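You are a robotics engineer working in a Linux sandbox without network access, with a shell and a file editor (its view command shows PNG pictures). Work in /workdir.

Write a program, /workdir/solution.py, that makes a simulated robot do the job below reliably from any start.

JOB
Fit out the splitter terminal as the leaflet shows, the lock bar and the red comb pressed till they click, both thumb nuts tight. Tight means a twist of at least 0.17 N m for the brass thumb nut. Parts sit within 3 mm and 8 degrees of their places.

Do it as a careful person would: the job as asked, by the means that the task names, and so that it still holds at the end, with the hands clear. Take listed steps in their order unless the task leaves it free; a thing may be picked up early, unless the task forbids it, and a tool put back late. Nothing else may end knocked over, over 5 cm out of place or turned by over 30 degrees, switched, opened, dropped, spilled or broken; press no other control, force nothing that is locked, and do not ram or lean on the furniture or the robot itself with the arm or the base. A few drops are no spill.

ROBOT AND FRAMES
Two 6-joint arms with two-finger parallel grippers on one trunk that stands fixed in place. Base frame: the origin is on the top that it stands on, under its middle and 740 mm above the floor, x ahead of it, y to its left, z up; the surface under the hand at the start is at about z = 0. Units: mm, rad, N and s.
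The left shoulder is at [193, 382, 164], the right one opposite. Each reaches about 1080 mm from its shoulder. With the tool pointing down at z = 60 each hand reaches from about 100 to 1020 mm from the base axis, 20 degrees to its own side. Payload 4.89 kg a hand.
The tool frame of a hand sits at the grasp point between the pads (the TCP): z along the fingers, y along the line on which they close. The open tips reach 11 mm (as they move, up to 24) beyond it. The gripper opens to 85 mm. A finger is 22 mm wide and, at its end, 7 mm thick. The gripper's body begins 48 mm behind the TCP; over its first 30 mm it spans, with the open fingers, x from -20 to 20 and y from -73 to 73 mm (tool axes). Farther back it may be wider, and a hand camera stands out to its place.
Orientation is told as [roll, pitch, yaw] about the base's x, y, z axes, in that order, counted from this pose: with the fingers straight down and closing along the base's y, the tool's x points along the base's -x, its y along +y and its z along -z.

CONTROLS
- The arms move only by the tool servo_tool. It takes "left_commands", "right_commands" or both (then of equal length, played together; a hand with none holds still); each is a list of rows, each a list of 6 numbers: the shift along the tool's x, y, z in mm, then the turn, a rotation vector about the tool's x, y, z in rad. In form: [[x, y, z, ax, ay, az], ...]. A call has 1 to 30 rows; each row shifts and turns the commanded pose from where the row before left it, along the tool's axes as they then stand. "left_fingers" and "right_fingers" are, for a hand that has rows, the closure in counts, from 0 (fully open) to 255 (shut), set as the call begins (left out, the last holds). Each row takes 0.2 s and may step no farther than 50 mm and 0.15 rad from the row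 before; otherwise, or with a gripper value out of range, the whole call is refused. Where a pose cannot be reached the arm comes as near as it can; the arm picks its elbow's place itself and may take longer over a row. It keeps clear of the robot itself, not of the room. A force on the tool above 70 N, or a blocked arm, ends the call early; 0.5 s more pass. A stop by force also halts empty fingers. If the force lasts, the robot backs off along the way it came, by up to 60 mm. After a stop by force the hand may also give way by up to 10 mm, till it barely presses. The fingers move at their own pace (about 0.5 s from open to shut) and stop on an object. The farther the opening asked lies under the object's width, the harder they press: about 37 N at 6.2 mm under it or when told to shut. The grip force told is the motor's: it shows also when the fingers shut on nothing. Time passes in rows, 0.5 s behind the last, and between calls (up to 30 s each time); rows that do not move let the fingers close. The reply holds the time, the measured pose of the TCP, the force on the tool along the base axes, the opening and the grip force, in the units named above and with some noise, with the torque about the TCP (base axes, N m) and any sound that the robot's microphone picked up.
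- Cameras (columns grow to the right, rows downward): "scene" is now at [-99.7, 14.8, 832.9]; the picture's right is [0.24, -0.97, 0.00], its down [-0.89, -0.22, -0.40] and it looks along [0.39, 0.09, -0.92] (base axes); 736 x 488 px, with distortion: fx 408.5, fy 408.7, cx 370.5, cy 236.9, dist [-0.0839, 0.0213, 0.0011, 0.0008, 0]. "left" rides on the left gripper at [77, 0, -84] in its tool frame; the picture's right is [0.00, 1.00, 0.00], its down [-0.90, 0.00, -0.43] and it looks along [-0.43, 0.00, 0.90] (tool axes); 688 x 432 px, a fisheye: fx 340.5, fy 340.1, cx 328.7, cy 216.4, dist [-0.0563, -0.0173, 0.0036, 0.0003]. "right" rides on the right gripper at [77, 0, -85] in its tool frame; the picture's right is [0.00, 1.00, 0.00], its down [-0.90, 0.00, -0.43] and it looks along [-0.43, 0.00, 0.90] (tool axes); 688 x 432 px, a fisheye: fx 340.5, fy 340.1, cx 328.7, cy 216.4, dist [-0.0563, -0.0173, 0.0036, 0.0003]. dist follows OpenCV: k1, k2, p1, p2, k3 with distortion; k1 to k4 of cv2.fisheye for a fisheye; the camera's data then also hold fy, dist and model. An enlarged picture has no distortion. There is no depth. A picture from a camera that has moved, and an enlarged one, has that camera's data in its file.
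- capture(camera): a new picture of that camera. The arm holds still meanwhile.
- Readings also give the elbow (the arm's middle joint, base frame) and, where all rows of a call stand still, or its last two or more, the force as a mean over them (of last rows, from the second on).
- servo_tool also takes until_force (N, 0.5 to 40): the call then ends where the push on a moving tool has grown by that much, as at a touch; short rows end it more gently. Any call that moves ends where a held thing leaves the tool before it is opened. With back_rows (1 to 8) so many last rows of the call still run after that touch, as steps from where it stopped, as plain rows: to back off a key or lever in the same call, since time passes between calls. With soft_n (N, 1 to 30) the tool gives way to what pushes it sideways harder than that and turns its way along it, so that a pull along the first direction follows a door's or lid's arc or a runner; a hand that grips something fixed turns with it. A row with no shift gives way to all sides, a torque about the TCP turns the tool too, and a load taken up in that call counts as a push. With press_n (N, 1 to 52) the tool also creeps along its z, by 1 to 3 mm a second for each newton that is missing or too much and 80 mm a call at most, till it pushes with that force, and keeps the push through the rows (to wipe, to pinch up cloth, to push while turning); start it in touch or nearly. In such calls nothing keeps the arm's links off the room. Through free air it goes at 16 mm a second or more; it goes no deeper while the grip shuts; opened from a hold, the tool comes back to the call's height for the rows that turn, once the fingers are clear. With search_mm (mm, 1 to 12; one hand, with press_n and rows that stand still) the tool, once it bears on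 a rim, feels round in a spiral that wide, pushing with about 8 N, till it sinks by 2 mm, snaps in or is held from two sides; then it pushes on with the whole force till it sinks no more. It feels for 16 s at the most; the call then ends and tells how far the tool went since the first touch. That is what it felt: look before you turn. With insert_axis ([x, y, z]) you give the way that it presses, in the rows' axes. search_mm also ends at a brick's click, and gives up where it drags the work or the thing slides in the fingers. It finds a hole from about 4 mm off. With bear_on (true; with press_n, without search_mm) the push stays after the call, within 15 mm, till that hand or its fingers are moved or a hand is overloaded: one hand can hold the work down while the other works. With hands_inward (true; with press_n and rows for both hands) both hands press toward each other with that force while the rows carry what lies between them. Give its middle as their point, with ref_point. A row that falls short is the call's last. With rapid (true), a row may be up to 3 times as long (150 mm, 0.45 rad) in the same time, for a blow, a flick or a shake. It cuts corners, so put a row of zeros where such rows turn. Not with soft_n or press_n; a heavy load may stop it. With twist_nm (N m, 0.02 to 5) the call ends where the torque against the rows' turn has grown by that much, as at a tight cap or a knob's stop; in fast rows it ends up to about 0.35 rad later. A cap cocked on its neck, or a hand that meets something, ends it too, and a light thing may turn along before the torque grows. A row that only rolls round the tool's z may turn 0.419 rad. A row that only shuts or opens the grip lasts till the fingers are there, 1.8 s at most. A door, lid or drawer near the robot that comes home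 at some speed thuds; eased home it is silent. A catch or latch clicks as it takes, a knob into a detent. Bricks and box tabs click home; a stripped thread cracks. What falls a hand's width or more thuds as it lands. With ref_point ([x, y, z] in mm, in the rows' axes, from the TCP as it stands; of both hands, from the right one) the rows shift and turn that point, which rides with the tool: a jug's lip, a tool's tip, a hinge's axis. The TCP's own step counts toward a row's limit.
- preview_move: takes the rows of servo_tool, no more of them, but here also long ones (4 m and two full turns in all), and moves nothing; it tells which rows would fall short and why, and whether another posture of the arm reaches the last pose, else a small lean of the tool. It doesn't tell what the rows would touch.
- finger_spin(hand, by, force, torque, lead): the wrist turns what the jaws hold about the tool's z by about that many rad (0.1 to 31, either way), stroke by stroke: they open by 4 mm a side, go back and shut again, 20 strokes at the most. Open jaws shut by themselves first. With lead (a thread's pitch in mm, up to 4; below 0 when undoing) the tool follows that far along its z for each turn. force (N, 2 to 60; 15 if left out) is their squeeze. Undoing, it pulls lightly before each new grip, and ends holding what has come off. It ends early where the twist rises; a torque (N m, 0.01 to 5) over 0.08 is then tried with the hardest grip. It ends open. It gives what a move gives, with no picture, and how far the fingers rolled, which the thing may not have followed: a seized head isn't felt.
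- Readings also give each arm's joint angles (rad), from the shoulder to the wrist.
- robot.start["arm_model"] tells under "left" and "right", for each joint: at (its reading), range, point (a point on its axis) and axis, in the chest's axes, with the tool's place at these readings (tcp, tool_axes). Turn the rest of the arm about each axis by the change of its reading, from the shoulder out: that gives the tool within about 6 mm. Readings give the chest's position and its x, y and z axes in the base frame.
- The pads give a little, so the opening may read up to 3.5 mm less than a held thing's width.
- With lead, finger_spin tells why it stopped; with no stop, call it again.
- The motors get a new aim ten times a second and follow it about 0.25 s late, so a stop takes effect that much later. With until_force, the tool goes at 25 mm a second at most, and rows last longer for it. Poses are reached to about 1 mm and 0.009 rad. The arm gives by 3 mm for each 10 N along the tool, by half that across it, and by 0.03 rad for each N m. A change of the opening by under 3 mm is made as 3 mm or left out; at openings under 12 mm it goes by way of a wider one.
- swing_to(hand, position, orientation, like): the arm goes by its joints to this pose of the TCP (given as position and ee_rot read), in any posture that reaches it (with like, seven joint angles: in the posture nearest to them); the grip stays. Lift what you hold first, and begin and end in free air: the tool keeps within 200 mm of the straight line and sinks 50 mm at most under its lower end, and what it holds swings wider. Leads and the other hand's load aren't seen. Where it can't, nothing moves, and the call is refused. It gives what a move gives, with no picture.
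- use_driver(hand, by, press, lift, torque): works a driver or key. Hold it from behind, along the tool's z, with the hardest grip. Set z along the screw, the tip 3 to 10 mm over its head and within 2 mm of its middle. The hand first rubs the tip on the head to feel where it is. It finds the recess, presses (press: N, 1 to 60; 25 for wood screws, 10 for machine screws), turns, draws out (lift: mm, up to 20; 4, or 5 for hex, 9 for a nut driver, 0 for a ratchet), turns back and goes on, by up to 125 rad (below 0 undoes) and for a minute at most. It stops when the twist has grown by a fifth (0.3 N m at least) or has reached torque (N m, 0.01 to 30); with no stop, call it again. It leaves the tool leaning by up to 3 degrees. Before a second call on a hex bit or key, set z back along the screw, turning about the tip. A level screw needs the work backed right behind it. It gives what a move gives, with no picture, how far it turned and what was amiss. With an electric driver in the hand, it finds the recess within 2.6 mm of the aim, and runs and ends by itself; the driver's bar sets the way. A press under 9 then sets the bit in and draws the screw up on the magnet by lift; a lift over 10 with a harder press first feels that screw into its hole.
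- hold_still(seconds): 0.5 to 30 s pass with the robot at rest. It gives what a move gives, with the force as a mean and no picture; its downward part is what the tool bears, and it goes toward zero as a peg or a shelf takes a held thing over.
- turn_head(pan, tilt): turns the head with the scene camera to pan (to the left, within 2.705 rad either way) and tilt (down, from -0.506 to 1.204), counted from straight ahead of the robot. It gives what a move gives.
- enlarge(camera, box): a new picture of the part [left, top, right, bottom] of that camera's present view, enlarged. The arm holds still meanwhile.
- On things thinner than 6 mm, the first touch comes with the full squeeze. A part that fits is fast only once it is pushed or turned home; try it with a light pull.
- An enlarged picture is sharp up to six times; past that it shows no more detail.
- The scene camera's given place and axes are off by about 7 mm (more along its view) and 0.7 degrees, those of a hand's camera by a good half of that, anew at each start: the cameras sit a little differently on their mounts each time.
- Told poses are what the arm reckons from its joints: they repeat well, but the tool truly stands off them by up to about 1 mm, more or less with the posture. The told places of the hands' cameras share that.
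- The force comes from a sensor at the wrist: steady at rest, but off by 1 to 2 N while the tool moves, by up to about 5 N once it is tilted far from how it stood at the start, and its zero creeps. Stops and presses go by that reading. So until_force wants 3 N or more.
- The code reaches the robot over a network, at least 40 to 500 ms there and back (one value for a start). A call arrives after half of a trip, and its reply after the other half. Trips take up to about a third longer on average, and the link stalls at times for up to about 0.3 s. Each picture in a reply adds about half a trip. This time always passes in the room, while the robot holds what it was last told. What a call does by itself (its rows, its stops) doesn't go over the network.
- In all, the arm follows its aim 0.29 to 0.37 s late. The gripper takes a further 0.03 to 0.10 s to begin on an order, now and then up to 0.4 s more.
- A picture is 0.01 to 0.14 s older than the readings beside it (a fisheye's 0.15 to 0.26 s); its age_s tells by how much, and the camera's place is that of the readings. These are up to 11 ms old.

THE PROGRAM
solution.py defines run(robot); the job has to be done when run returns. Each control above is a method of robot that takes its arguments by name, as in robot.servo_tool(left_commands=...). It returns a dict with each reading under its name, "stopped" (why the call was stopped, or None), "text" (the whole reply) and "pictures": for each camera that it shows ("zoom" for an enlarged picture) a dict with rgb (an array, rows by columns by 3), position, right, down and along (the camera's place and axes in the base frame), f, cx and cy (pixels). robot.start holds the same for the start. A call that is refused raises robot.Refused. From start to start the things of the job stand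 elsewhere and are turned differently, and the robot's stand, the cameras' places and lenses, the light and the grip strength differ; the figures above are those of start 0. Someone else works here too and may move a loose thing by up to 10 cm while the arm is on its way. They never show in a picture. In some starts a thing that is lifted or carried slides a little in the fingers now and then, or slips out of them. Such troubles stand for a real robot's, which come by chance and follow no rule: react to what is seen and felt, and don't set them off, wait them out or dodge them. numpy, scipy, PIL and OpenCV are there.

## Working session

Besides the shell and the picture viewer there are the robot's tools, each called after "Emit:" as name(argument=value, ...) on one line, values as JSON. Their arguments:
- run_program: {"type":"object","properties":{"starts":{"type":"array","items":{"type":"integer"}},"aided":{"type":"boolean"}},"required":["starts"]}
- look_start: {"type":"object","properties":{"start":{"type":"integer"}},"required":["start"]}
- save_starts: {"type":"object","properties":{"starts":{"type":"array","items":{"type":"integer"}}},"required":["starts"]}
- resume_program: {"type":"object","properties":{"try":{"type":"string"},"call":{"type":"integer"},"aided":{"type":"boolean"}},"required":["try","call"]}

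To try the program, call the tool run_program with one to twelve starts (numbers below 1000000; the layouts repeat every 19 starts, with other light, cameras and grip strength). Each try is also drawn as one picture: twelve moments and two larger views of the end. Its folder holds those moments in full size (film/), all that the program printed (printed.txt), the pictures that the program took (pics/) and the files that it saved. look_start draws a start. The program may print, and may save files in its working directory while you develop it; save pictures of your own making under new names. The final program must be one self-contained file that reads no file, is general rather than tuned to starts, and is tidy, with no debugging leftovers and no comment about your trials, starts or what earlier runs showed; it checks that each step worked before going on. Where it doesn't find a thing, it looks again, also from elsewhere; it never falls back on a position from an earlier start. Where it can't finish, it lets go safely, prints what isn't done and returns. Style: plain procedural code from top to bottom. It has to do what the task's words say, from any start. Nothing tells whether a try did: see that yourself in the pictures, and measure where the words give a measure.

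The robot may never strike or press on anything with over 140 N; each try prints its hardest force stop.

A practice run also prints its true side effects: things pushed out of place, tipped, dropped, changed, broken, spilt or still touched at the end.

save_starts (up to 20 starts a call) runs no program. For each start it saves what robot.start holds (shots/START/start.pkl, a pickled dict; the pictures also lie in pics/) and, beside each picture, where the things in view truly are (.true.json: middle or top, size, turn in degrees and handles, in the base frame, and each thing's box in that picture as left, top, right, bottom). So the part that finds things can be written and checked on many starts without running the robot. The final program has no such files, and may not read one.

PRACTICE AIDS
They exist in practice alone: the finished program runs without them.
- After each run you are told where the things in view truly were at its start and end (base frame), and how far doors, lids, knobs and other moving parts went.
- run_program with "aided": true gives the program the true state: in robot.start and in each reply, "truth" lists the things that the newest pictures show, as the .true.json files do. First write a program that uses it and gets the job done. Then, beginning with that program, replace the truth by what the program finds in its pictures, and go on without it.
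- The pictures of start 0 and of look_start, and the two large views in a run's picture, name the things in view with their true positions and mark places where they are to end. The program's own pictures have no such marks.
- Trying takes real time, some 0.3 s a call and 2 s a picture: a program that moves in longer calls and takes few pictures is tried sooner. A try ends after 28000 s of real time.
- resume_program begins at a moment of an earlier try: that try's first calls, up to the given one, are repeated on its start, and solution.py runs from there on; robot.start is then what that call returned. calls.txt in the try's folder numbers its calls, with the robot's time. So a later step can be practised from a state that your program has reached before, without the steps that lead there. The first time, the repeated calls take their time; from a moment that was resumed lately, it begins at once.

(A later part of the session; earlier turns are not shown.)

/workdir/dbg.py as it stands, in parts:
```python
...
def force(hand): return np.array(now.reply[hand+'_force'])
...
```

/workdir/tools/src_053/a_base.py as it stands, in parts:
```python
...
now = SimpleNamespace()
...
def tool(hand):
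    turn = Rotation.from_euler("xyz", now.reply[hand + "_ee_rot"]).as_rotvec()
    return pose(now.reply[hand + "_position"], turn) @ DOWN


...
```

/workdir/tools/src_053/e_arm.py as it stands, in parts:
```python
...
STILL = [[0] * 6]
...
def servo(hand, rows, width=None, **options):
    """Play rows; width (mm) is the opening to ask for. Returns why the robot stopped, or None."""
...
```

View /workdir/v/a.png

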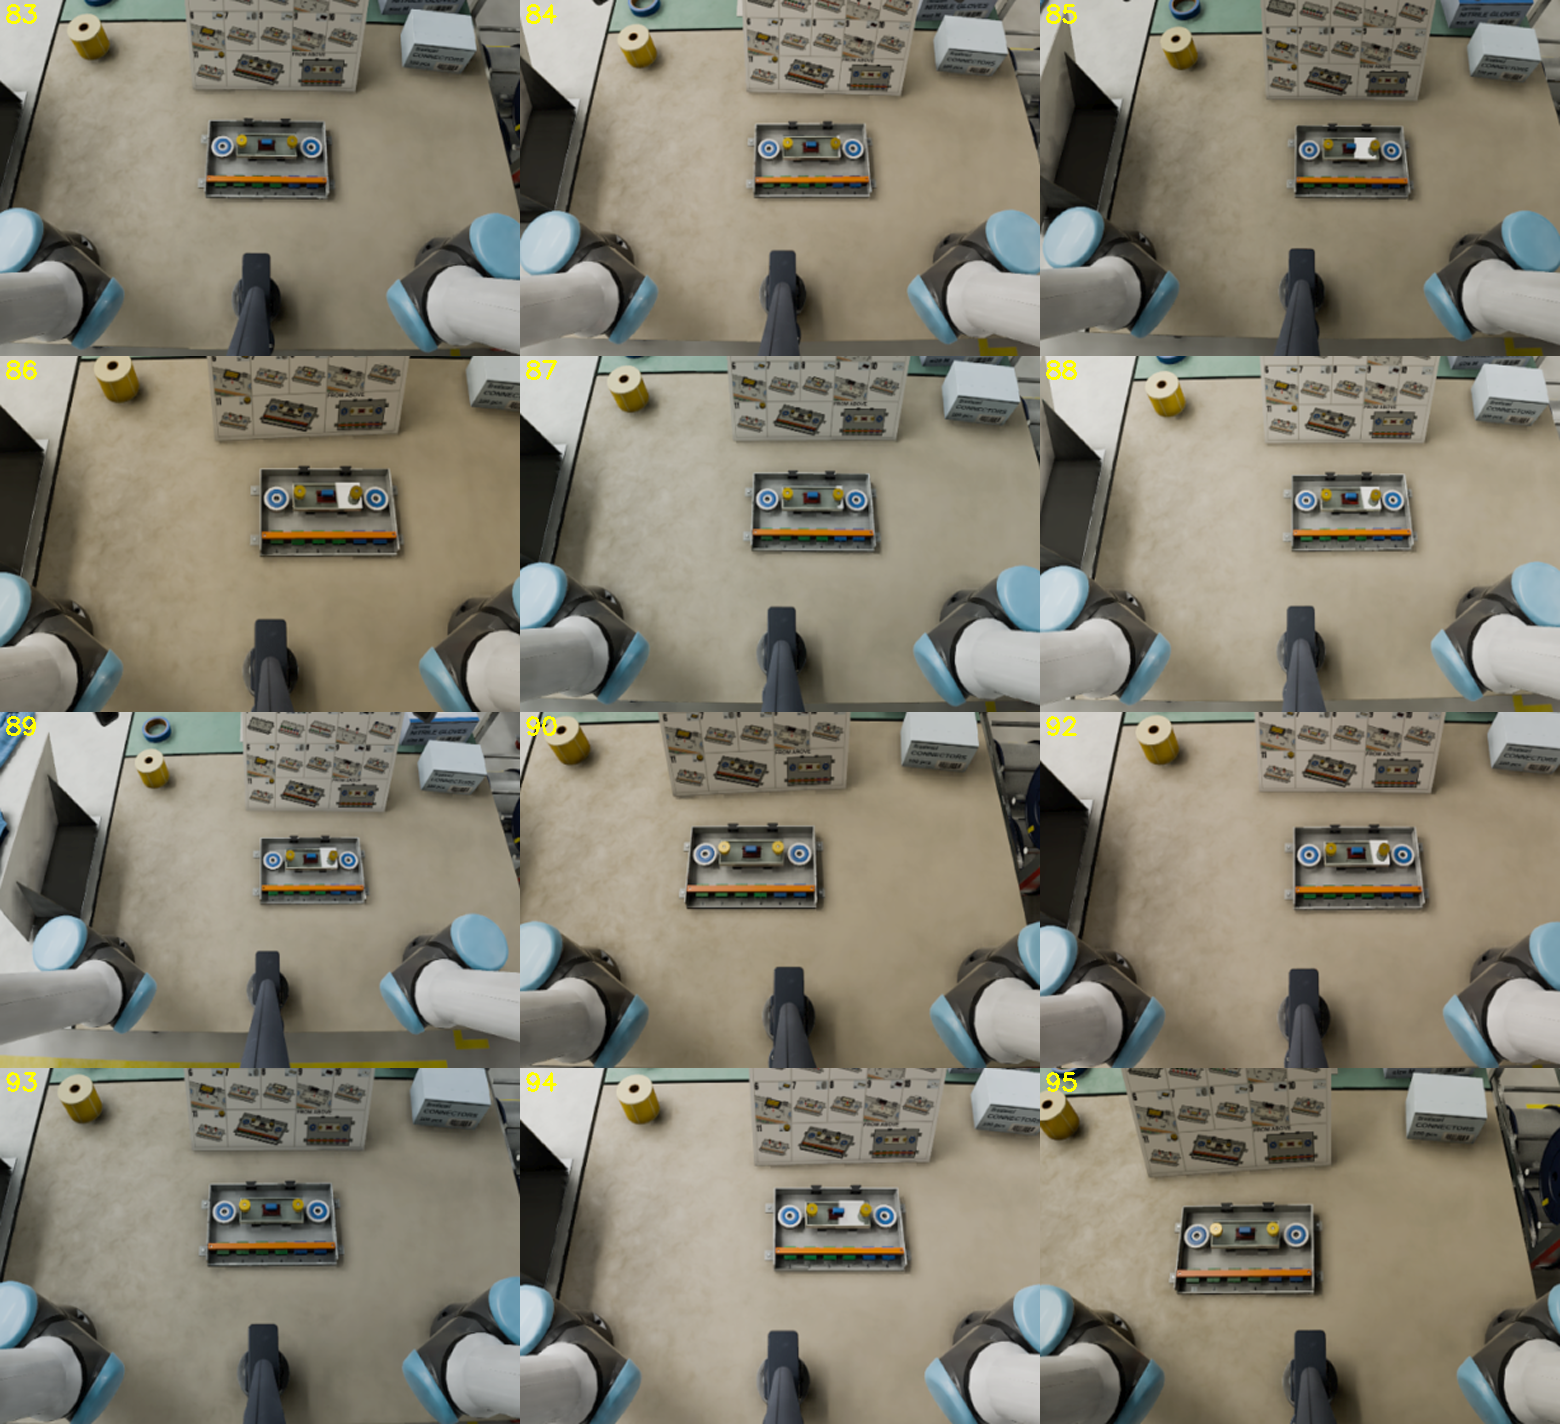

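```bash
cd /workdir; grep -H -B2 -A2 "STOP" runs/03[5-9]*/log.txt runs/04[0-3]*/log.txt | grep -v "^--" | cut -c6-210 | head -120
```

```text
038_start39/log.txt-365 809 press 1.10 [-1.6 -2.7 18.9] False
038_start39/log.txt-366 811 TEXT ['heard: snap']
038_start39/log.txt:366 811 STOP ['stopped in row 7 (right hand): the force on the tool passed its limit at 70 N (the readings are from after the stop); the commanded pose is now the measured one']
038_start39/log.txt-366 811 press 0.30 [-0.1 0.4 1.3] True
038_start39/log.txt-371 817 seat [0.48 0.27 0.09 0.09 -0.11 0.49]
038_start40/log.txt-389 756 seat [-1.07 -0.79 0.13 -1.09 0.45 -0.93]
038_start40/log.txt-391 762 insert cassette miss [-0.46 0.03 -1.54] short 11.92 [-0.3 0.2 0.5] stopped in row 16 (left hand)
038_start40/log.txt:392 766 STOP ['stopped in row 3 (left hand): it sank and bears again, or is held from two sides; the commanded pose is now the measured one']
038_start40/log.txt-392 766 search -0.18 [0.99 0.82] stopped in row 3 (left hand): it sank and bears again, or is held from two sides; the commanded pose is now the measured one
038_start40/log.txt-395 769 seat [-0.86 0.18 0.58 -0.67 0.73 -1.43]
038_start41/log.txt-84 169 seat [0.59 0.07 -0.14 0.13 -0.34 3.4 ]
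038_start41/log.txt-86 173 insert green adapter miss [0.07 0.47 -0.29] short 9.89 [-0.4 0.4 0.9] stopped in row 6 (left hand)
038_start41/log.txt:87 179 STOP ['stopped in row 3 (left hand): it sank and bears again, or is held from two sides; the commanded pose is now the measured one']
038_start41/log.txt-87 179 search 0.19 [-2.62 1.22] stopped in row 3 (left hand): it sank and bears again, or is held from two sides; the commanded pose is now the measured one
038_start41/log.txt-90 182 seat [-0.33 0.08 0.12 0. -0.05 6.05]
038_start41/log.txt-177 360 take blue adapter left True short 0.30 width 27.20 44.50 [-0.1 0.2 0.1]
038_start41/log.txt-178 360 grip [-0.32 -0.22 0.06 0.05 0.38 0.23] 0.76
038_start41/log.txt:180 364 STOP ['stopped in row 4 (left hand): the held thing left the tool; the commanded pose is now the measured one']
038_start41/log.txt-180 364 LEAD-IN FAILED stopped in row 4 (left hand): the held thing left the tool; the commanded pose is now the measured one 19.30
038_start41/log.txt-193 385 fallen blue adapter 3 0.77 [189.64 259.78 0.9 ] tilt 0.02 off 76.40
038_start41/log.txt-310 641 take drum left True short 0.49 width 51.70 44.70 [0.9 0. -0.2]
038_start41/log.txt-311 641 grip [0.02 0.19 0.19 -0.15 -0.14 0. ] 0.92
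038_start41/log.txt:314 648 STOP ['stopped in row 5 (left hand): the held thing left the tool; the commanded pose is now the measured one']
038_start41/log.txt-314 648 LEAD-IN FAILED stopped in row 5 (left hand): the held thing left the tool; the commanded pose is now the measured one 45.20
038_start41/log.txt-327 670 fallen drum 3 0.74 [-0.1 -104.81 4.71] tilt 0.01 off 0.75
038_start42/log.txt-288 632 take splitter left True short 0.67 width 46.00 39.10 [0.1 0.5 -0.6]
038_start42/log.txt-289 632 grip [0.13 0.05 -0.13 0. 0.29 1.4 ] 0.70
038_start42/log.txt:292 639 STOP ['stopped in row 4 (left hand): the held thing left the tool; the commanded pose is now the measured one']
038_start42/log.txt-292 639 LEAD-IN FAILED stopped in row 4 (left hand): the held thing left the tool; the commanded pose is now the measured one 39.10
038_start42/log.txt-305 666 fallen splitter 3 0.70 [0.99 -0.37 4.5 ] tilt 0.04 off 0.98
038_start42/log.txt-331 749 take spacer left True short 0.99 width 15.20 26.80 [0. 0.7 0. ]
038_start42/log.txt-332 749 grip [0.4 0.09 0. -0.04 0. -0. ] 0.85
038_start42/log.txt:334 754 STOP ['stopped in row 9 (left hand): the held thing left the tool; the commanded pose is now the measured one']
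038_start42/log.txt-334 754 LEAD-IN FAILED stopped in row 9 (left hand): the held thing left the tool; the commanded pose is now the measured one 8.40
038_start42/log.txt-348 783 fallen spacer 3 0.66 [33.26 -202.91 7.88] tilt 1.56 off 62.92
038_start45/log.txt-375 717 seat [0.36 0.09 -0.41 0.41 -0.29 4.97]
038_start45/log.txt-377 723 insert cassette miss [0.34 0.22 2.39] short 12.31 [0.5 -0.3 1.5] stopped in row 16 (left hand)
038_start45/log.txt:378 728 STOP ['stopped in row 3 (left hand): it sank and bears again, or is held from two sides; the commanded pose is now the measured one']
038_start45/log.txt-378 728 search 0.31 [0.32 0.8 ] stopped in row 3 (left hand): it sank and bears again, or is held from two sides; the commanded pose is now the measured one
038_start45/log.txt-381 730 seat [0.4 0.36 0.22 -0.03 -0.18 4.69]
038_start47/log.txt-235 545 seat [0.22 -0.22 0.25 -0.18 -0.01 -0.62]
038_start47/log.txt-237 550 insert grommet miss [0.02 0.55 -2.84] short 12.28 [3.5 0.5 0.3] stopped in row 9 (left hand)
038_start47/log.txt:238 555 STOP ['stopped in row 3 (left hand): it sank and bears again, or is held from two sides; the commanded pose is now the measured one']
038_start47/log.txt-238 555 search -0.92 [1.18 1.12] stopped in row 3 (left hand): it sank and bears again, or is held from two sides; the commanded pose is now the measured one
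038_start47/log.txt-241 558 seat [1.21 1.19 0.01 -0.23 0.01 -1.38]
038_start47/log.txt-378 856 press 1.27 [-1.6 -3.3 19.2] False
038_start47/log.txt-379 858 TEXT ['heard: snap']
038_start47/log.txt:379 858 STOP ['stopped in row 4 (right hand): the force on the tool passed its limit at 83 N (the readings are from after the stop); the commanded pose is now the measured one']
038_start47/log.txt-379 858 press 0.37 [-2.8 -1. 8.3] True
038_start47/log.txt-384 864 seat [0.25 -0.02 0.15 -0.17 0.91 0.66]
038_start47/log.txt-391 878 take cover right True short 0.98 width 12.00 27.30 [0.2 -0.4 0.1]
038_start47/log.txt-392 878 grip [0.13 -0.42 -0.07 0.02 0.07 -0.16] 0.49
038_start47/log.txt:393 881 STOP ['stopped in row 4 (right hand): the held thing left the tool; the commanded pose is now the measured one']
038_start47/log.txt-393 881 take failed cover 0.98 5.10 stopped in row 4 (right hand): the held thing left the tool; the commanded pose is now the measured one
038_start47/log.txt-405 904 fallen cover 3 0.46 [23.58 -269.69 0.89] tilt 0.00 off 0.83
039_start48/log.txt-386 823 take comb right True short 0.73 width 24.10 31.40 [0.3 0.8 0.2]
039_start48/log.txt-387 823 grip [0.51 0.11 -0.06 0.02 0.2 1.32] 0.59
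039_start48/log.txt:389 830 STOP ['stopped in row 16 (right hand): the held thing left the tool; the commanded pose is now the measured one']
039_start48/log.txt-389 830 LEAD-IN FAILED stopped in row 16 (right hand): the held thing left the tool; the commanded pose is now the measured one 15.10
039_start48/log.txt-401 852 fallen comb 3 0.87 [4.56 0.24 27.7 ] tilt 0.17 off 4.35
039_start48/log.txt-419 925 take comb right True short 1.56 width 24.10 31.10 [-0.2 0.9 -0.6]
039_start48/log.txt-420 925 grip [-0.05 0.16 -0.13 -0.06 0.39 2.24] 0.77
039_start48/log.txt:423 936 STOP ['stopped in row 4 (right hand): the held thing left the tool; the commanded pose is now the measured one']
039_start48/log.txt-423 936 LEAD-IN FAILED stopped in row 4 (right hand): the held thing left the tool; the commanded pose is now the measured one 15.80
039_start48/log.txt-435 957 fallen comb 3 0.88 [-0.31 0. 27.82] tilt 0.05 off 0.16
039_start48/log.txt-509 1180 seat [-0.11 0.26 -0.18 -0.21 -0.16 -1.12]
039_start48/log.txt-511 1185 insert comb miss [0.37 0.01 -2.89] short 7.49 [0.2 0.4 2.2] stopped in row 6 (right hand)
039_start48/log.txt:512 1201 STOP ['stopped in row 3 (right hand): it sank and bears again, or is held from two sides; the commanded pose is now the measured one']
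039_start48/log.txt-512 1201 search 1.29 [-0.43 -0.07] stopped in row 3 (right hand): it sank and bears again, or is held from two sides; the commanded pose is now the measured one
039_start48/log.txt-516 1209 touch 0 2.61
039_start48/log.txt-1200 3093 touch 0 -0.69
039_start48/log.txt-1201 3096 press -1.19 [-3.8 -2.5 20.1] False
039_start48/log.txt:1202 3098 STOP ['stopped in row 7 (right hand): the force on the tool passed its limit at 95 N (the readings are from after the stop); the commanded pose is now the measured one']
039_start48/log.txt-1202 3098 press -1.39 [2.1 1.7 6.4] False
039_start48/log.txt-1215 3121 fallen comb 3 0.36 [-4.78 -3.83 24.34] tilt 0.10 off 6.13
039_start50/log.txt-94 182 look green adapter 0.84 0.86
039_start50/log.txt-98 192 take green adapter left False short 0.47 width 34.40 45.20 [-0.1 0.6 -0.2]
039_start50/log.txt:100 195 STOP ['stopped in row 3 (left hand): the held thing left the tool; the commanded pose is now the measured one']
039_start50/log.txt-112 217 fallen green adapter 3 0.72 [-301.74 281.49 0.16] tilt 0.02 off 76.33
039_start50/log.txt-121 250 fallen green adapter 3 0.86 [-301.58 281.38 0.08] tilt 0.04 off 0.20
039_start51/log.txt-365 711 seat [-0.37 0.08 0.35 -0.19 0.26 -0.63]
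039_start51/log.txt-367 718 insert cassette miss [-0.24 -0.6 -7.35] short 4.29 [-1.4 -1.7 1.6] stopped in row 20 (right hand)
039_start51/log.txt:368 726 STOP ['stopped in row 3 (right hand): it sank and bears again, or is held from two sides; the commanded pose is now the measured one']
039_start51/log.txt-368 726 search -1.11 [0.18 2.19] stopped in row 3 (right hand): it sank and bears again, or is held from two sides; the commanded pose is now the measured one
039_start51/log.txt-371 728 seat [-0.08 0.19 0.64 -0.21 0.77 -0.29]
039_start52/log.txt-174 348 take blue adapter left True short 0.68 width 27.20 39.00 [0.8 -0.2 -0.8]
039_start52/log.txt-175 348 grip [1.05 0.17 -0.01 -0.14 0.01 0.25] 0.86
039_start52/log.txt:177 352 STOP ['stopped in row 4 (left hand): the held thing left the tool; the commanded pose is now the measured one']
039_start52/log.txt-177 352 LEAD-IN FAILED stopped in row 4 (left hand): the held thing left the tool; the commanded pose is now the measured one 19.20
039_start52/log.txt-190 375 fallen blue adapter 3 0.85 [-181.52 16.13 1.31] tilt 0.05 off 31.51
039_start52/log.txt-222 437 seat [-0.86 -0.44 0.36 -0.39 0.27 2.63]
039_start52/log.txt-224 441 insert lock bar miss [-0.25 0.03 1.45] short 2.28 [0.7 -0.6 0.7] stopped in row 8 (left hand)
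039_start52/log.txt:225 450 STOP ['stopped in row 3 (left hand): it sank and bears again, or is held from two sides; the commanded pose is now the measured one']
039_start52/log.txt-225 450 search 0.38 [1.17 1.27] stopped in row 3 (left hand): it sank and bears again, or is held from two sides; the commanded pose is now the measured one
039_start52/log.txt-229 458 touch 0 0.02
039_start53/log.txt-143 304 seat [-0.55 -0.72 0.23 -0.31 -0.36 2.22]
039_start53/log.txt-145 308 insert blue adapter miss [0.44 0.15 3.07] short 9.55 [-0.1 -1. 1.1] stopped in row 7 (left hand)
039_start53/log.txt:146 312 STOP ['stopped in row 3 (left hand): it sank and bears again, or is held from two sides; the commanded pose is now the measured one']
039_start53/log.txt-146 312 search -0.25 [0.19 -0.72] stopped in row 3 (left hand): it sank and bears again, or is held from two sides; the commanded pose is now the measured one
039_start53/log.txt-149 315 seat [-0.42 -0.95 -0.14 -0.42 -0.32 1.72]
039_start54/log.txt-146 312 seat [0.73 0.3 -0.04 -0.34 0.39 0.47]
039_start54/log.txt-148 315 insert green adapter miss [-0.38 0.95 4.33] short 9.21 [-0.1 -0.9 1.8] stopped in row 7 (left hand)
039_start54/log.txt:149 320 STOP ['stopped in row 3 (left hand): it sank and bears again, or is held from two sides; the commanded pose is now the measured one']
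039_start54/log.txt-149 320 search -0.09 [0.21 -0.71] stopped in row 3 (left hand): it sank and bears again, or is held from two sides; the commanded pose is now the measured one
039_start54/log.txt-152 323 seat [0.71 0.54 0.28 -0.32 0.47 1.76]
039_start55/log.txt-90 205 take green adapter left True short 0.42 width 27.30 31.50 [0.8 0.2 0.3]
039_start55/log.txt-91 205 grip [-0.17 0.38 0. -0.05 -0.32 0.67] 0.89
039_start55/log.txt:93 209 STOP ['stopped in row 9 (left hand): the held thing left the tool; the commanded pose is now the measured one']
039_start55/log.txt-93 209 LEAD-IN FAILED stopped in row 9 (left hand): the held thing left the tool; the commanded pose is now the measured one 18.50
039_start55/log.txt-106 231 fallen green adapter 3 0.85 [-93.02 188.28 0.1 ] tilt 0.01 off 97.86
039_start55/log.txt-297 628 take drum left True short 0.64 width 51.50 23.70 [0.8 0.3 0.1]
039_start55/log.txt-298 628 grip [0.3 0.29 0.37 0.08 -0.68 -0. ] 0.90
039_start55/log.txt:299 630 STOP ['stopped in row 5 (left hand): the held thing left the tool; the commanded pose is now the measured one']
039_start55/log.txt-299 630 take failed drum 0.64 44.50 stopped in row 5 (left hand): the held thing left the tool; the commanded pose is now the measured one
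039_start55/log.txt-310 648 fallen drum 3 0.92 [295.46 301.78 0.15] tilt 0.01 off 2.49
039_start56/log.txt-100 229 seat [0.12 -0.39 0.07 0.29 -0.19 0.71]
039_start56/log.txt-102 233 insert green adapter miss [0.48 0.01 -0.92] short 9.55 [-0.5 0.1 1.5] stopped in row 6 (left hand)
039_start56/log.txt:103 237 STOP ['stopped in row 3 (left hand): it sank and bears again, or is held from two sides; the commanded pose is now the measured one']
039_start56/log.txt-103 237 search -0.15 [0.31 1.02] stopped in row 3 (left hand): it sank and bears again, or is held from two sides; the commanded pose is now the measured one
039_start56/log.txt-106 241 seat [0.34 -0.16 0.12 0.32 -0.62 -0.35]
```

```bash
cd /workdir; grep -H "touch\| press " runs/03[5-9]*/log.txt runs/04[0-3]*/log.txt | cut -c6-120 | sed 's#/log.txt##' | head -230
```

```text
035_start34:503 1196 touch 0 0.14
035_start34:504 1198 press -1.66 [-4. -2.7 17.8] True
038_start39:183 406 touch 0 0.08
038_start39:184 409 press -0.42 [-3.7 -4. 20.4] False
038_start39:185 411 press -1.42 [-7. -9.3 33.5] True
038_start39:364 806 touch 0 1.50
038_start39:365 809 press 1.10 [-1.6 -2.7 18.9] False
038_start39:366 811 press 0.30 [-0.1 0.4 1.3] True
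038_start40:185 356 touch 0 0.15
038_start40:186 358 press -1.05 [-4.7 5. 17.2] True
038_start40:426 829 touch 0 1.43
038_start40:427 831 press 1.03 [-0.3 -2.7 18.2] False
038_start40:428 834 press 0.03 [-5.1 -5.2 29.2] True
038_start41:236 505 touch 0 -0.49
038_start41:237 508 press -0.89 [-2.2 1.3 16.8] False
038_start41:238 510 press -1.99 [-4.9 4.5 25.4] True
038_start41:448 955 touch 0 1.70
038_start41:449 958 press 1.30 [-4.3 -2.9 19.6] False
038_start41:450 960 press 1.10 [-6.6 -5.2 30.4] False
038_start41:451 962 press 0.00 [-9.4 -7.3 41.2] True
038_start42:174 380 touch 0 0.60
038_start42:175 383 press -0.90 [-2.5 4.3 16.1] True
038_start42:438 1053 touch 0 1.43
038_start42:439 1056 press 1.13 [-4.3 -3. 19.1] False
038_start42:440 1058 press 1.03 [-6.7 -5.5 29.6] True
038_start43:228 485 touch 0 0.11
038_start43:229 488 press -1.29 [-2.9 3.8 16. ] True
038_start43:439 862 touch 0 1.21
038_start43:440 865 press 0.91 [-3.7 -3.9 18.8] False
038_start43:441 867 press -0.49 [-5.6 -5.9 28.8] True
038_start44:207 446 touch 0 0.22
038_start44:208 448 press -0.18 [-2.9 -3.4 18.8] False
038_start44:209 450 press -1.18 [-5.5 -6.8 28. ] True
038_start44:385 782 touch 0 1.43
038_start44:386 785 press 1.13 [-2.8 -3.6 18.8] False
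038_start44:387 787 press 0.93 [-2.6 -6.6 31.2] False
038_start44:388 789 press -0.17 [-6.4 -7.7 36.8] True
038_start45:200 384 touch 0 0.04
038_start45:201 387 press -0.66 [-2.7 4.1 18.7] False
038_start45:202 389 press -1.76 [-4.3 6.5 27.2] True
038_start45:421 809 touch 0 1.65
038_start45:422 811 press 1.35 [-4.2 -3.6 19. ] False
038_start45:423 813 press 0.95 [-7.2 -6.3 32.5] False
038_start45:424 815 press -0.25 [-9.2 -8.9 39.3] True
038_start46:213 433 touch 0 0.03
038_start46:214 435 press -1.27 [-5. -3.8 18.2] True
038_start46:393 776 touch 0 1.33
038_start46:394 778 press 0.93 [-4. -3. 20.] False
038_start46:395 780 press 0.73 [-6.3 -4.6 30.7] False
038_start46:396 782 press -0.17 [-9.3 -6.8 41.9] True
038_start47:163 361 touch 0 0.26
038_start47:164 364 press -1.14 [-5.8 -5.5 18.8] True
038_start47:377 853 touch 0 1.77
038_start47:378 856 press 1.27 [-1.6 -3.3 19.2] False
038_start47:379 858 press 0.37 [-2.8 -1. 8.3] True
039_start48:177 363 touch 0 0.38
039_start48:178 365 press -0.12 [-2. 0.8 16.5] False
039_start48:179 368 press -1.32 [-3.4 6.4 24.5] True
039_start48:516 1209 touch 0 2.61
039_start48:563 1341 touch 0 2.31
039_start48:564 1344 press -0.29 [-1.1 -0.9 10.1] False
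039_start48:565 1347 press -1.09 [-1.4 0.9 21.1] False
039_start48:566 1349 press -1.39 [-3.9 -0.8 32.8] False
039_start48:567 1351 press -1.49 [-4.7 -2. 41.6] False
039_start48:571 1358 touch 0 -0.09
039_start48:572 1361 press -1.59 [1.2 -0.3 14.7] False
039_start48:573 1364 press -1.99 [-1.2 -3. 26.4] False
039_start48:574 1366 press -2.19 [-2.6 -4.4 38. ] False
039_start48:575 1368 press -2.39 [-3.4 -4.7 45.1] False
039_start48:622 1495 touch 0 -1.49
039_start48:623 1498 press -1.99 [-4.4 -2.7 19.9] False
039_start48:624 1501 press -1.99 [-3.8 -5.3 30.8] False
039_start48:625 1503 press -2.09 [-6.8 -7.3 41.4] False
039_start48:626 1505 press -2.19 [-9. -9. 50.5] False
039_start48:630 1512 touch 0 -1.39
039_start48:631 1515 press -1.89 [-4.3 -2.3 19.7] False
039_start48:632 1518 press -1.99 [-4.3 -4.6 30.8] False
039_start48:633 1520 press -2.19 [-6.8 -6.5 42. ] False
039_start48:634 1522 press -2.29 [-8.5 -7.5 50.3] False
039_start48:717 1769 touch 0 -1.29
039_start48:718 1772 press -1.69 [-4.4 -2.7 16.8] False
039_start48:719 1774 press -1.89 [-7.5 -5.5 31.1] False
039_start48:720 1777 press -1.99 [-10.5 -7.5 42.4] False
039_start48:721 1779 press -2.09 [-12.2 -9.2 50.6] False
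039_start48:725 1786 touch 0 -1.19
039_start48:726 1789 press -1.59 [-4.4 -2.8 16.7] False
039_start48:727 1792 press -1.99 [-7.5 -5.6 30.6] False
039_start48:728 1794 press -2.19 [-10. -7.8 42. ] False
039_start48:729 1796 press -2.29 [-12.3 -9. 50.8] False
039_start48:746 1850 touch 0 -1.09
039_start48:747 1852 press -1.59 [-2.3 2.7 16.6] False
039_start48:748 1855 press -1.89 [-3.5 4.4 26.4] False
039_start48:749 1857 press -1.99 [-2.8 3.9 35. ] False
039_start48:750 1860 press -2.09 [-3.8 5.1 41.8] False
039_start48:754 1867 touch 0 -1.39
039_start48:755 1870 press -1.79 [-2.6 2.8 17.1] False
039_start48:756 1872 press -1.89 [-4.2 4.6 26.4] False
039_start48:757 1874 press -2.09 [-5.7 6.5 36.2] False
039_start48:758 1876 press -2.19 [-6.9 7.7 43.2] False
039_start48:802 1992 touch 0 -1.19
039_start48:803 1995 press -1.69 [-3.7 -2.5 19.4] False
039_start48:804 1998 press -1.79 [-6.7 -4.7 30.7] False
039_start48:805 2000 press -1.89 [-6.3 -6.4 41.2] False
039_start48:806 2002 press -2.09 [-8.3 -4.9 49.3] False
039_start48:810 2010 touch 0 -1.19
039_start48:811 2012 press -1.69 [-3.7 -2.4 19.4] False
039_start48:812 2015 press -1.89 [-6.4 -4.1 31.2] False
039_start48:813 2017 press -1.99 [-7. -5.9 41.6] False
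039_start48:814 2019 press -2.09 [-8.3 -7.4 50.3] False
039_start48:858 2131 touch 0 -0.79
039_start48:859 2134 press -0.99 [-3.9 -1.6 19.9] False
039_start48:860 2137 press -1.19 [-7.8 -3.6 33.8] False
039_start48:861 2139 press -1.09 [-7.2 -1.8 43.6] False
039_start48:862 2141 press -1.19 [-8.9 -2.7 52.5] False
039_start48:866 2148 touch 0 -0.69
039_start48:867 2151 press -0.89 [-4.3 -1.7 19.7] False
039_start48:868 2154 press -1.09 [-7.5 -0.5 33.5] False
039_start48:869 2156 press -1.19 [-7. -1.5 44. ] False
039_start48:870 2158 press -1.09 [-8.7 -3.1 52.4] False
039_start48:912 2268 touch 0 -1.09
039_start48:913 2271 press -1.59 [-0.8 -2.5 15.5] False
039_start48:914 2273 press -1.59 [-3.9 -5.3 29.8] False
039_start48:915 2275 press -1.79 [-6.1 -7.2 41. ] False
039_start48:916 2277 press -1.89 [-8.5 -8.7 49.3] False
039_start48:920 2285 touch 0 -1.09
039_start48:921 2288 press -1.59 [-3.5 -2.1 16.9] False
039_start48:922 2290 press -1.79 [-6.1 -4.4 31.4] False
039_start48:923 2292 press -1.99 [-6.9 -3.3 41.1] False
039_start48:924 2294 press -2.09 [-8.7 -4.6 49.8] False
039_start48:967 2400 touch 0 -0.59
039_start48:968 2403 press -0.79 [-4.2 -1.5 20. ] False
039_start48:969 2405 press -0.99 [-7.4 -3.6 34. ] False
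039_start48:970 2408 press -1.09 [-7. -5.4 44.2] False
039_start48:971 2410 press -1.29 [-8.4 -5.5 49.7] False
039_start48:975 2417 touch 0 -0.79
039_start48:976 2420 press -0.99 [-4.6 -1.3 19.4] False
039_start48:977 2422 press -1.19 [-7.7 -3.4 33.9] False
039_start48:978 2425 press -1.29 [-10.3 -4.9 45. ] False
039_start48:979 2427 press -1.19 [-8.6 -5.8 49.5] False
039_start48:1021 2534 touch 0 -0.39
039_start48:1022 2537 press -1.69 [-3.7 -2.8 19.4] False
039_start48:1023 2540 press -1.89 [-3.8 -4.9 30.3] False
039_start48:1024 2542 press -1.99 [-6.1 -7.1 41.5] False
039_start48:1025 2544 press -2.19 [-8.5 -5.3 49.3] False
039_start48:1029 2552 touch 0 -1.09
039_start48:1030 2555 press -1.59 [-3.6 0.9 16.7] False
039_start48:1031 2558 press -1.79 [-6.8 -1.5 30.6] False
039_start48:1032 2560 press -1.99 [-7.1 -3.5 41. ] False
039_start48:1033 2562 press -2.09 [-8.7 -4.9 49.6] False
039_start48:1192 3076 touch 0 -0.79
039_start48:1193 3079 press -1.29 [-3.8 -2.8 19.4] False
039_start48:1194 3081 press -1.49 [-3.4 -4.6 30.1] False
039_start48:1195 3084 press -1.79 [-6.2 -3.2 41. ] False
039_start48:1196 3086 press -1.89 [-8.5 -5.1 50. ] False
039_start48:1200 3093 touch 0 -0.69
039_start48:1201 3096 press -1.19 [-3.8 -2.5 20.1] False
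039_start48:1202 3098 press -1.39 [2.1 1.7 6.4] False
039_start49:195 458 touch 0 0.30
039_start49:196 460 press -1.30 [-3.5 -3.9 17.5] True
039_start49:365 818 touch 0 1.40
039_start49:366 822 press 1.00 [-3.9 -2.4 18.2] False
039_start49:367 824 press -0.10 [-6.6 -5. 28.4] True
039_start50:215 443 touch 0 0.20
039_start50:216 445 press -1.00 [-5.8 -4.7 18.9] True
039_start50:450 937 touch 0 1.70
039_start50:451 940 press 1.30 [-4.3 -1.2 20.1] False
039_start50:452 942 press 0.10 [-8.3 -3.5 31.4] True
039_start51:193 369 touch 0 0.17
039_start51:194 372 press -0.53 [-5.1 -3.7 20.9] False
039_start51:195 374 press -1.43 [-8.2 -7. 31.8] True
039_start51:389 763 touch 0 1.27
039_start51:390 765 press 0.77 [-5.3 -2.5 20.1] False
039_start51:391 767 press -0.03 [-8.9 -4.7 31.6] True
039_start52:229 458 touch 0 0.02
039_start52:230 460 press -0.58 [-1.1 0.3 18.6] False
039_start52:231 462 press -1.58 [-6.5 6.4 32.1] True
039_start52:424 835 touch 0 1.36
039_start52:425 838 press 1.06 [-3.3 -3.7 18.1] False
039_start52:426 840 press 0.86 [-3.2 -7.4 30.2] False
039_start52:427 842 press -0.14 [-7.6 -9.7 37.7] True
039_start53:168 354 touch 0 0.43
039_start53:169 357 press -1.17 [-4.4 -3.3 17.7] True
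039_start54:218 448 touch 0 -0.02
039_start54:219 450 press -0.52 [-4.7 -3.3 20.7] False
039_start54:220 452 press -1.52 [-8.3 -6.6 31.3] True
039_start54:553 1298 touch 0 1.42
039_start54:554 1301 press 0.12 [-4.9 -2.8 16.6] True
039_start55:248 538 touch 0 -0.02
039_start55:249 541 press -0.32 [-3.8 -4.3 19.9] False
039_start55:250 543 press -1.42 [-6.1 -6. 31.1] True
039_start55:488 1113 touch 0 1.28
039_start55:489 1116 press 0.88 [-2.8 -3.1 19.5] False
039_start55:490 1118 press 0.08 [-7.2 -5.5 30.6] True
039_start56:248 610 touch 0 -0.03
039_start56:249 612 press -1.53 [-4.1 -4.6 18.5] True
039_start56:480 1165 touch 0 1.28
039_start56:481 1168 press 0.88 [-1.3 -2.1 18.8] False
039_start56:482 1170 press 0.58 [-4.4 -3.2 29.9] False
039_start56:483 1172 press -0.42 [-9.4 -4.4 39.4] True
039_start57:252 629 touch 0 -0.20
039_start57:253 632 press -0.70 [-3.9 4.1 20.8] False
039_start57:254 635 press -1.60 [-5.7 6.3 30.8] True
039_start57:448 1111 touch 0 1.83
039_start57:449 1114 press 1.43 [-1.9 -5.8 16.6] False
039_start57:450 1117 press 0.33 [-3.9 -8.4 27.4] True
040_start48:616 1499 touch 0 1.81
040_start48:617 1502 press 1.41 [-4.6 -1.5 20.1] False
040_start48:618 1504 press 0.31 [-7.5 -4. 31. ] True
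041_start48:472 1042 touch 0 1.71
041_start48:473 1045 press 1.21 [-4.3 -2.2 19. ] False
041_start48:474 1047 press 0.01 [-7.5 -3.9 30.4] True
042_start53:200 471 touch 0 -1.17
042_start53:201 474 press -1.37 [-4.5 -4.7 20.6] True
042_start58:175 351 touch 0 -0.01
042_start58:176 354 press -0.71 [-4.7 -3.3 20.4] False
042_start58:177 356 press -1.41 [-7. -5. 29.9] True
042_start58:357 713 touch 0 1.02
042_start58:358 715 press 0.62 [-5.5 -2.2 21.1] False
042_start58:359 717 press -0.48 [-8.8 -4.4 30.4] True
042_start59:205 500 touch 0 0.11
042_start59:206 503 press -1.19 [-2.4 3.3 17.1] True
042_start59:481 1182 touch 0 1.53
042_start59:482 1185 press 1.23 [-0.9 -1. 17.5] False
042_start59:483 1187 press 0.93 [-3.5 -3.4 30.3] False
042_start59:484 1189 press -0.07 [-5.4 -4.9 39. ] True
042_start60:204 466 touch 0 -0.31
042_start60:205 469 press -1.71 [-4.6 4.2 16.2] True
042_start60:394 918 touch 0 1.01
042_start60:395 921 press 0.71 [-2.7 3.4 18. ] False
042_start60:396 924 press -0.39 [-5.6 4. 27.4] True
```

```bash
cd /workdir; awk '{printf "%s:%.1f%s ", $1, $2-p, ($4=="servo_tool"?"":substr($4,1,1)); p=$2} NR%20==0{print ""}' runs/053_start94/calls.txt | tail -8; echo; awk '{printf "%s:%.1f%s ", $1, $2-p, ($4=="servo_tool"?"":substr($4,1,1)); p=$2} NR%20==0{print ""}' runs/043_start72/calls.txt | tail -6; grep -n "press\|touch\|STOP.*limit" runs/043_start72/log.txt | cut -c1-150; grep -h -A14 "passed its limit" runs/043_start72/texts.txt runs/038_start47/texts.txt runs/038_start39/texts.txt | cut -c1-250 | grep -i "right_\|stopped\|heard"
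```

```text
301:1.2 302:1.5 303:3.4 304:5.4 305:1.3 306:1.4 307:7.3 308:1.7 309:1.0 310:0.1e 311:3.1 312:1.9 313:1.2 314:1.2 315:0.1e 316:1.6 317:6.9 318:2.3 319:1.3 320:0.1e 
321:1.8 322:6.3 323:1.6 324:1.3 325:0.1e 326:6.3 327:1.0 328:0.1e 329:4.8 330:1.7 331:1.2 332:1.4 333:1.7 334:1.4 335:5.5 336:1.1 337:1.4 338:1.8 339:0.9 340:0.1e 
341:3.5 342:2.0 343:1.1 344:1.2 345:0.1e 346:1.7 347:3.0 348:1.3 349:0.1e 350:2.4 351:4.5 352:1.6 353:1.3 354:0.1e 355:4.3 356:1.0 357:0.1e 358:3.2 359:1.9 360:1.2 
361:1.2 362:0.1e 363:1.9 364:3.4 365:1.9 366:0.1e 367:2.0 368:1.9 369:1.2 370:1.1 371:2.4 372:2.2 373:2.5 374:2.2 375:1.5 376:1.0 377:1.1 378:1.1 379:0.1e 380:6.7 
381:0.9 382:0.1e 383:3.4 384:2.0 385:1.1 386:2.0 387:0.1e 388:1.7 389:2.2 390:1.4 391:0.0e 392:1.9 393:3.6 394:5.8 395:5.7 396:5.8 397:5.7 398:1.6 399:1.2 400:0.1e 
401:4.9 402:1.0 403:0.1e 404:2.8 405:1.8 406:1.1 407:1.2 408:0.1e 409:1.6 410:3.2 411:1.3 412:0.1e 413:1.8 414:2.4 415:65.5f 416:61.7f 417:32.5f 418:11.7f 419:1.0 420:1.1 
421:4.3 422:0.9 423:0.1e 424:2.9 425:1.7 426:1.2 427:1.1 428:0.1e 429:1.7 430:3.6 431:1.3 432:0.1e 433:1.8 434:2.7 435:60.5f 436:61.8f 437:35.5f 438:11.7f 439:1.6 440:1.1 
441:3.6 
341:0.9 342:2.8 343:1.3 344:8.1 345:1.2 346:0.9 347:0.1e 348:3.7 349:2.0 350:1.1 351:1.9 352:1.7 353:3.3 354:5.4 355:1.2 356:1.4 357:6.6 358:1.0 359:0.1e 360:3.6 
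361:1.9 362:1.2 363:1.8 364:0.1e 365:1.9 366:2.2 367:2.0 368:0.1e 369:2.2 370:2.1 371:1.2 372:1.1 373:2.4 374:2.2 375:2.6 376:2.1 377:1.4 378:1.6 379:0.9 380:1.2 
381:1.1 382:0.1e 383:2.9 384:0.9 385:0.1e 386:3.4 387:1.9 388:1.2 389:1.8 390:0.1e 391:1.9 392:2.2 393:1.4 394:0.1e 395:1.9 396:3.6 397:1.5 398:1.2 399:0.1e 400:5.8 
401:1.0 402:0.1e 403:2.9 404:2.0 405:1.2 406:1.8 407:0.1e 408:2.0 409:4.6 410:1.4 411:0.1e 412:1.8 413:2.5 414:64.8f 415:62.3f 416:33.4f 417:11.4f 418:1.7 419:1.2 420:4.6 
421:1.0 422:0.1e 423:2.8 424:1.8 425:1.2 426:1.1 427:0.1e 428:1.9 429:6.8 430:2.4 431:1.3 432:0.1e 433:1.8 434:1.7 435:1.3 436:0.1e 437:1.8 438:2.7 439:62.5f 440:63.8f 
441:36.0f 442:11.9f 443:1.0 444:1.1 445:3.6 69:167 324 touch 0 0.39
70:168 326 press -0.61 [-3.5 -3.3 21.1] False
72:169 328 press -1.51 [-5.5 -6.5 33.1] True
175:374 779 touch 0 1.45
176:375 781 press 1.05 [-2.6 -2.1 20. ] False
177:376 783 press 0.85 [-3.2 -4.9 33.2] False
179:377 785 STOP ['stopped in row 4 (right hand): the force on the tool passed its limit at 87 N (the readings are from after the stop); the commanded
180:377 785 press 0.35 [1.3 0.5 0.6] True
stopped in row 4 (right hand): the force on the tool passed its limit at 87 N (the readings are from after the stop); the commanded pose is now the measured one
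#378 servo_tool {'right_commands': (4, array([  0,   0, -24,   0,   0,   0]))}
right_position: [335.2, -69.1, 80.2]
right_ee_rot: [0.0, 0.001, 1.572]
right_force: [0.9, -0.1, -0.4]
right_moment: [0.03, 0.14, 0.0]
stopped in row 4 (right hand): the force on the tool passed its limit at 83 N (the readings are from after the stop); the commanded pose is now the measured one
#380 servo_tool {'right_commands': (4, array([  0,   0, -24,   0,   0,   0]))}
right_position: [334.9, -120.7, 81.0]
right_ee_rot: [0.005, 0.0, -1.571]
right_force: [0.1, -0.7, -0.4]
right_moment: [0.08, 0.01, 0.0]
stopped in row 7 (right hand): the force on the tool passed its limit at 70 N (the readings are from after the stop); the commanded pose is now the measured one
#367 servo_tool {'right_commands': (4, array([  0,   0, -24,   0,   0,   0]))}
right_position: [334.7, -120.2, 80.7]
right_ee_rot: [0.003, 0.003, -1.576]
right_force: [0.1, -0.1, -0.5]
right_moment: [0.02, 0.02, -0.02]
```

```bash
cd /workdir; cat > exp.py <<'EOF'
def run(robot):
    print([l for l in robot.start['text'].split('\n') if 'right' in l[:6] or 'stop' in l][:6])
    now.robot,now.reply,now.heard=robot,robot.start,False
    hand='right'
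    for depth in (7,5,4,3):
        s=servo(hand,[[0,0,1,0,0,0]]*depth+STILL*2)
        print(tool(hand)[2,3],force(hand),now.heard,s)
        if s or now.heard: break
EOF
./mk
```

```text
(no output)
```

Emit:
resume_program(try="053_start94", call=371)

```text
start 94: the program ran to its end; ended at 714 s after 4 calls; force stops 0; side effects: term comb is still touched; picture: runs/054_start94/film.png
truly, at the start (base frame, mm): black splitter block middle [257.0, 135.0, 7.0], turned -171.0 degrees; green duplex adapter middle [146.0, 64.0, 5.0], turned -21.0 degrees; green duplex adapter middle [440.0, 288.0, 5.0], turned 138.0 degrees; green duplex adapter middle [373.0, 143.0, 5.0], turned -20.0 degrees; green duplex adapter middle [226.0, 410.0, 5.0], turned -40.0 degrees; blue duplex adapter middle [534.0, 159.0, 5.0], turned 170.0 degrees; blue duplex adapter middle [137.0, -63.0, 5.0], turned -124.0 degrees; routing drum middle [526.0, 267.0, 10.0], turned 156.0 degrees; cable grommet middle [226.0, 60.0, 8.0], turned 64.0 degrees; tray spacer middle [464.0, -400.0, 9.0], turned -160.0 degrees; routing drum middle [301.0, 282.0, 10.0], turned 51.0 degrees; cable grommet middle [431.0, 381.0, 8.0], turned -141.0 degrees; tray spacer middle [194.0, -357.0, 9.0], turned 77.0 degrees; cream splice cassette middle [229.0, -528.0, 6.0], turned 35.0 degrees; clear cassette cover middle [331.0, -369.0, 8.0], turned -92.0 degrees; orange lock bar middle [411.0, -129.0, 5.0], turned -89.0 degrees
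truly, at the end (base frame, mm): black splitter block middle [335.0, -120.0, 11.0], turned -90.0 degrees; green duplex adapter middle [252.0, -100.0, 19.0], turned 91.0 degrees; green duplex adapter middle [252.0, -58.0, 19.0], turned -90.0 degrees; green duplex adapter middle [252.0, -16.0, 19.0], turned 90.0 degrees; green duplex adapter middle [252.0, -141.0, 19.0], turned 90.0 degrees; blue duplex adapter middle [252.0, -225.0, 19.0], turned 90.0 degrees; blue duplex adapter middle [252.0, -183.0, 19.0], turned 90.0 degrees; routing drum middle [335.0, -225.0, 14.0], turned -2.0 degrees; cable grommet middle [399.0, -165.0, 22.0], turned 91.0 degrees; tray spacer middle [335.0, -62.0, 13.0], turned -140.0 degrees; routing drum middle [335.0, -15.0, 14.0], turned -106.0 degrees; cable grommet middle [398.0, -75.0, 22.0], turned -90.0 degrees; tray spacer middle [335.0, -178.0, 13.0], turned -115.0 degrees; cream splice cassette middle [335.0, -121.0, 28.0], turned 90.0 degrees; clear cassette cover middle [331.0, -369.0, 8.0], turned -92.0 degrees; orange lock bar middle [252.0, -120.0, 29.0], turned -90.0 degrees
['right_position: [334.3, -120.3, 74.2]', 'right_ee_rot: [0.0, 0.002, 1.562]', 'right_force: [0.0, -0.8, 0.0]', 'right_mean force: [0.0, -0.49, -0.2]', 'right_moment: [0.11, -0.01, 0.02]', 'right_gripper_width: 0.0']
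67.0 [ 0.  -0.3  0. ] False None
62.4 [ 0.  -0.6 -0.3] False None
58.2 [ 0.2 -0.5 -0.2] False None
57.7 [ 0.  -1.2  7.6] False None
```

Emit:
resume_program(try="053_start94", call=372)

```text
start 94: the program ran to its end; ended at 712 s after 2 calls; force stops 0; side effects: term comb is still touched; picture: runs/055_start94/film.png
truly, at the start (base frame, mm): black splitter block middle [257.0, 135.0, 7.0], turned -171.0 degrees; green duplex adapter middle [146.0, 64.0, 5.0], turned -21.0 degrees; green duplex adapter middle [440.0, 288.0, 5.0], turned 138.0 degrees; green duplex adapter middle [373.0, 143.0, 5.0], turned -20.0 degrees; green duplex adapter middle [226.0, 410.0, 5.0], turned -40.0 degrees; blue duplex adapter middle [534.0, 159.0, 5.0], turned 170.0 degrees; blue duplex adapter middle [137.0, -63.0, 5.0], turned -124.0 degrees; routing drum middle [526.0, 267.0, 10.0], turned 156.0 degrees; cable grommet middle [226.0, 60.0, 8.0], turned 64.0 degrees; tray spacer middle [464.0, -400.0, 9.0], turned -160.0 degrees; routing drum middle [301.0, 282.0, 10.0], turned 51.0 degrees; cable grommet middle [431.0, 381.0, 8.0], turned -141.0 degrees; tray spacer middle [194.0, -357.0, 9.0], turned 77.0 degrees; cream splice cassette middle [229.0, -528.0, 6.0], turned 35.0 degrees; clear cassette cover middle [331.0, -369.0, 8.0], turned -92.0 degrees; orange lock bar middle [411.0, -129.0, 5.0], turned -89.0 degrees
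truly, at the end (base frame, mm): black splitter block middle [335.0, -120.0, 11.0], turned -90.0 degrees; green duplex adapter middle [252.0, -100.0, 19.0], turned 91.0 degrees; green duplex adapter middle [252.0, -58.0, 19.0], turned -90.0 degrees; green duplex adapter middle [252.0, -16.0, 19.0], turned 90.0 degrees; green duplex adapter middle [252.0, -141.0, 19.0], turned 90.0 degrees; blue duplex adapter middle [252.0, -225.0, 19.0], turned 90.0 degrees; blue duplex adapter middle [252.0, -183.0, 19.0], turned 90.0 degrees; routing drum middle [335.0, -225.0, 14.0], turned -2.0 degrees; cable grommet middle [399.0, -165.0, 22.0], turned 91.0 degrees; routing drum middle [335.0, -15.0, 14.0], turned -106.0 degrees; cable grommet middle [398.0, -75.0, 22.0], turned -90.0 degrees; cream splice cassette middle [336.0, -120.0, 28.0], turned 90.0 degrees; clear cassette cover middle [331.0, -369.0, 8.0], turned -92.0 degrees; orange lock bar middle [252.0, -120.0, 29.0], turned -90.0 degrees; brass thumb nut middle [457.0, -451.0, 9.0], turned 173.0 degrees; brass thumb nut middle [331.0, -628.0, 9.0], turned 150.0 degrees
['right_position: [335.7, -120.5, 57.8]', 'right_ee_rot: [0.002, 0.002, 1.571]', 'right_force: [-0.2, -0.3, 0.9]', 'right_moment: [0.08, -0.02, 0.02]', 'right_gripper_width: 0.0', 'right_grip_force: 34.1']
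57.5 [-4.9 -2.3 20. ] False None
56.2 [-8.7 -2.4 31.4] True None
```

```bash
cd /workdir; cat > exp.py <<'EOF'
def run(robot):
    print([l for l in robot.start['text'].split('\n') if 'right' in l[:6] or 'stop' in l or 'heard' in l][:8])
EOF
./mk
```

```text
(no output)
```

Emit:
resume_program(try="053_start94", call=374)

```text
start 94: the program ran to its end; ended at 712 s after 0 calls; force stops 1, the hardest at 110 N; side effects: term comb is still touched; picture: runs/056_start94/film.png
truly, at the start (base frame, mm): black splitter block middle [257.0, 135.0, 7.0], turned -171.0 degrees; green duplex adapter middle [146.0, 64.0, 5.0], turned -21.0 degrees; green duplex adapter middle [440.0, 288.0, 5.0], turned 138.0 degrees; green duplex adapter middle [373.0, 143.0, 5.0], turned -20.0 degrees; green duplex adapter middle [226.0, 410.0, 5.0], turned -40.0 degrees; blue duplex adapter middle [534.0, 159.0, 5.0], turned 170.0 degrees; blue duplex adapter middle [137.0, -63.0, 5.0], turned -124.0 degrees; routing drum middle [526.0, 267.0, 10.0], turned 156.0 degrees; cable grommet middle [226.0, 60.0, 8.0], turned 64.0 degrees; tray spacer middle [464.0, -400.0, 9.0], turned -160.0 degrees; routing drum middle [301.0, 282.0, 10.0], turned 51.0 degrees; cable grommet middle [431.0, 381.0, 8.0], turned -141.0 degrees; tray spacer middle [194.0, -357.0, 9.0], turned 77.0 degrees; cream splice cassette middle [229.0, -528.0, 6.0], turned 35.0 degrees; clear cassette cover middle [331.0, -369.0, 8.0], turned -92.0 degrees; orange lock bar middle [411.0, -129.0, 5.0], turned -89.0 degrees
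truly, at the end (base frame, mm): black splitter block middle [335.0, -120.0, 11.0], turned -90.0 degrees; green duplex adapter middle [252.0, -100.0, 19.0], turned 91.0 degrees; green duplex adapter middle [252.0, -58.0, 19.0], turned -90.0 degrees; green duplex adapter middle [252.0, -16.0, 19.0], turned 90.0 degrees; green duplex adapter middle [252.0, -141.0, 19.0], turned 90.0 degrees; blue duplex adapter middle [252.0, -225.0, 19.0], turned 90.0 degrees; blue duplex adapter middle [252.0, -183.0, 19.0], turned 90.0 degrees; routing drum middle [335.0, -225.0, 14.0], turned -2.0 degrees; cable grommet middle [399.0, -165.0, 22.0], turned 91.0 degrees; routing drum middle [335.0, -15.0, 14.0], turned -106.0 degrees; cable grommet middle [398.0, -75.0, 22.0], turned -90.0 degrees; cream splice cassette middle [336.0, -120.0, 28.0], turned 90.0 degrees; clear cassette cover middle [331.0, -369.0, 8.0], turned -92.0 degrees; orange lock bar middle [252.0, -120.0, 29.0], turned -90.0 degrees; brass thumb nut middle [457.0, -451.0, 9.0], turned 173.0 degrees; brass thumb nut middle [331.0, -628.0, 9.0], turned 150.0 degrees
['right_position: [336.9, -119.0, 56.6]', 'right_ee_rot: [0.0, 0.002, 1.573]', 'right_force: [-1.1, -0.5, 3.6]', 'right_mean force: [-9.31, -5.17, 37.59]', 'right_moment: [0.03, -0.02, 0.02]', 'right_gripper_width: 0.0', 'right_grip_force: 34.1', 'right_joint angles: [0.494, 0.054, 0.0, 2.349, 2.402, 1.571, -1.079]']
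```

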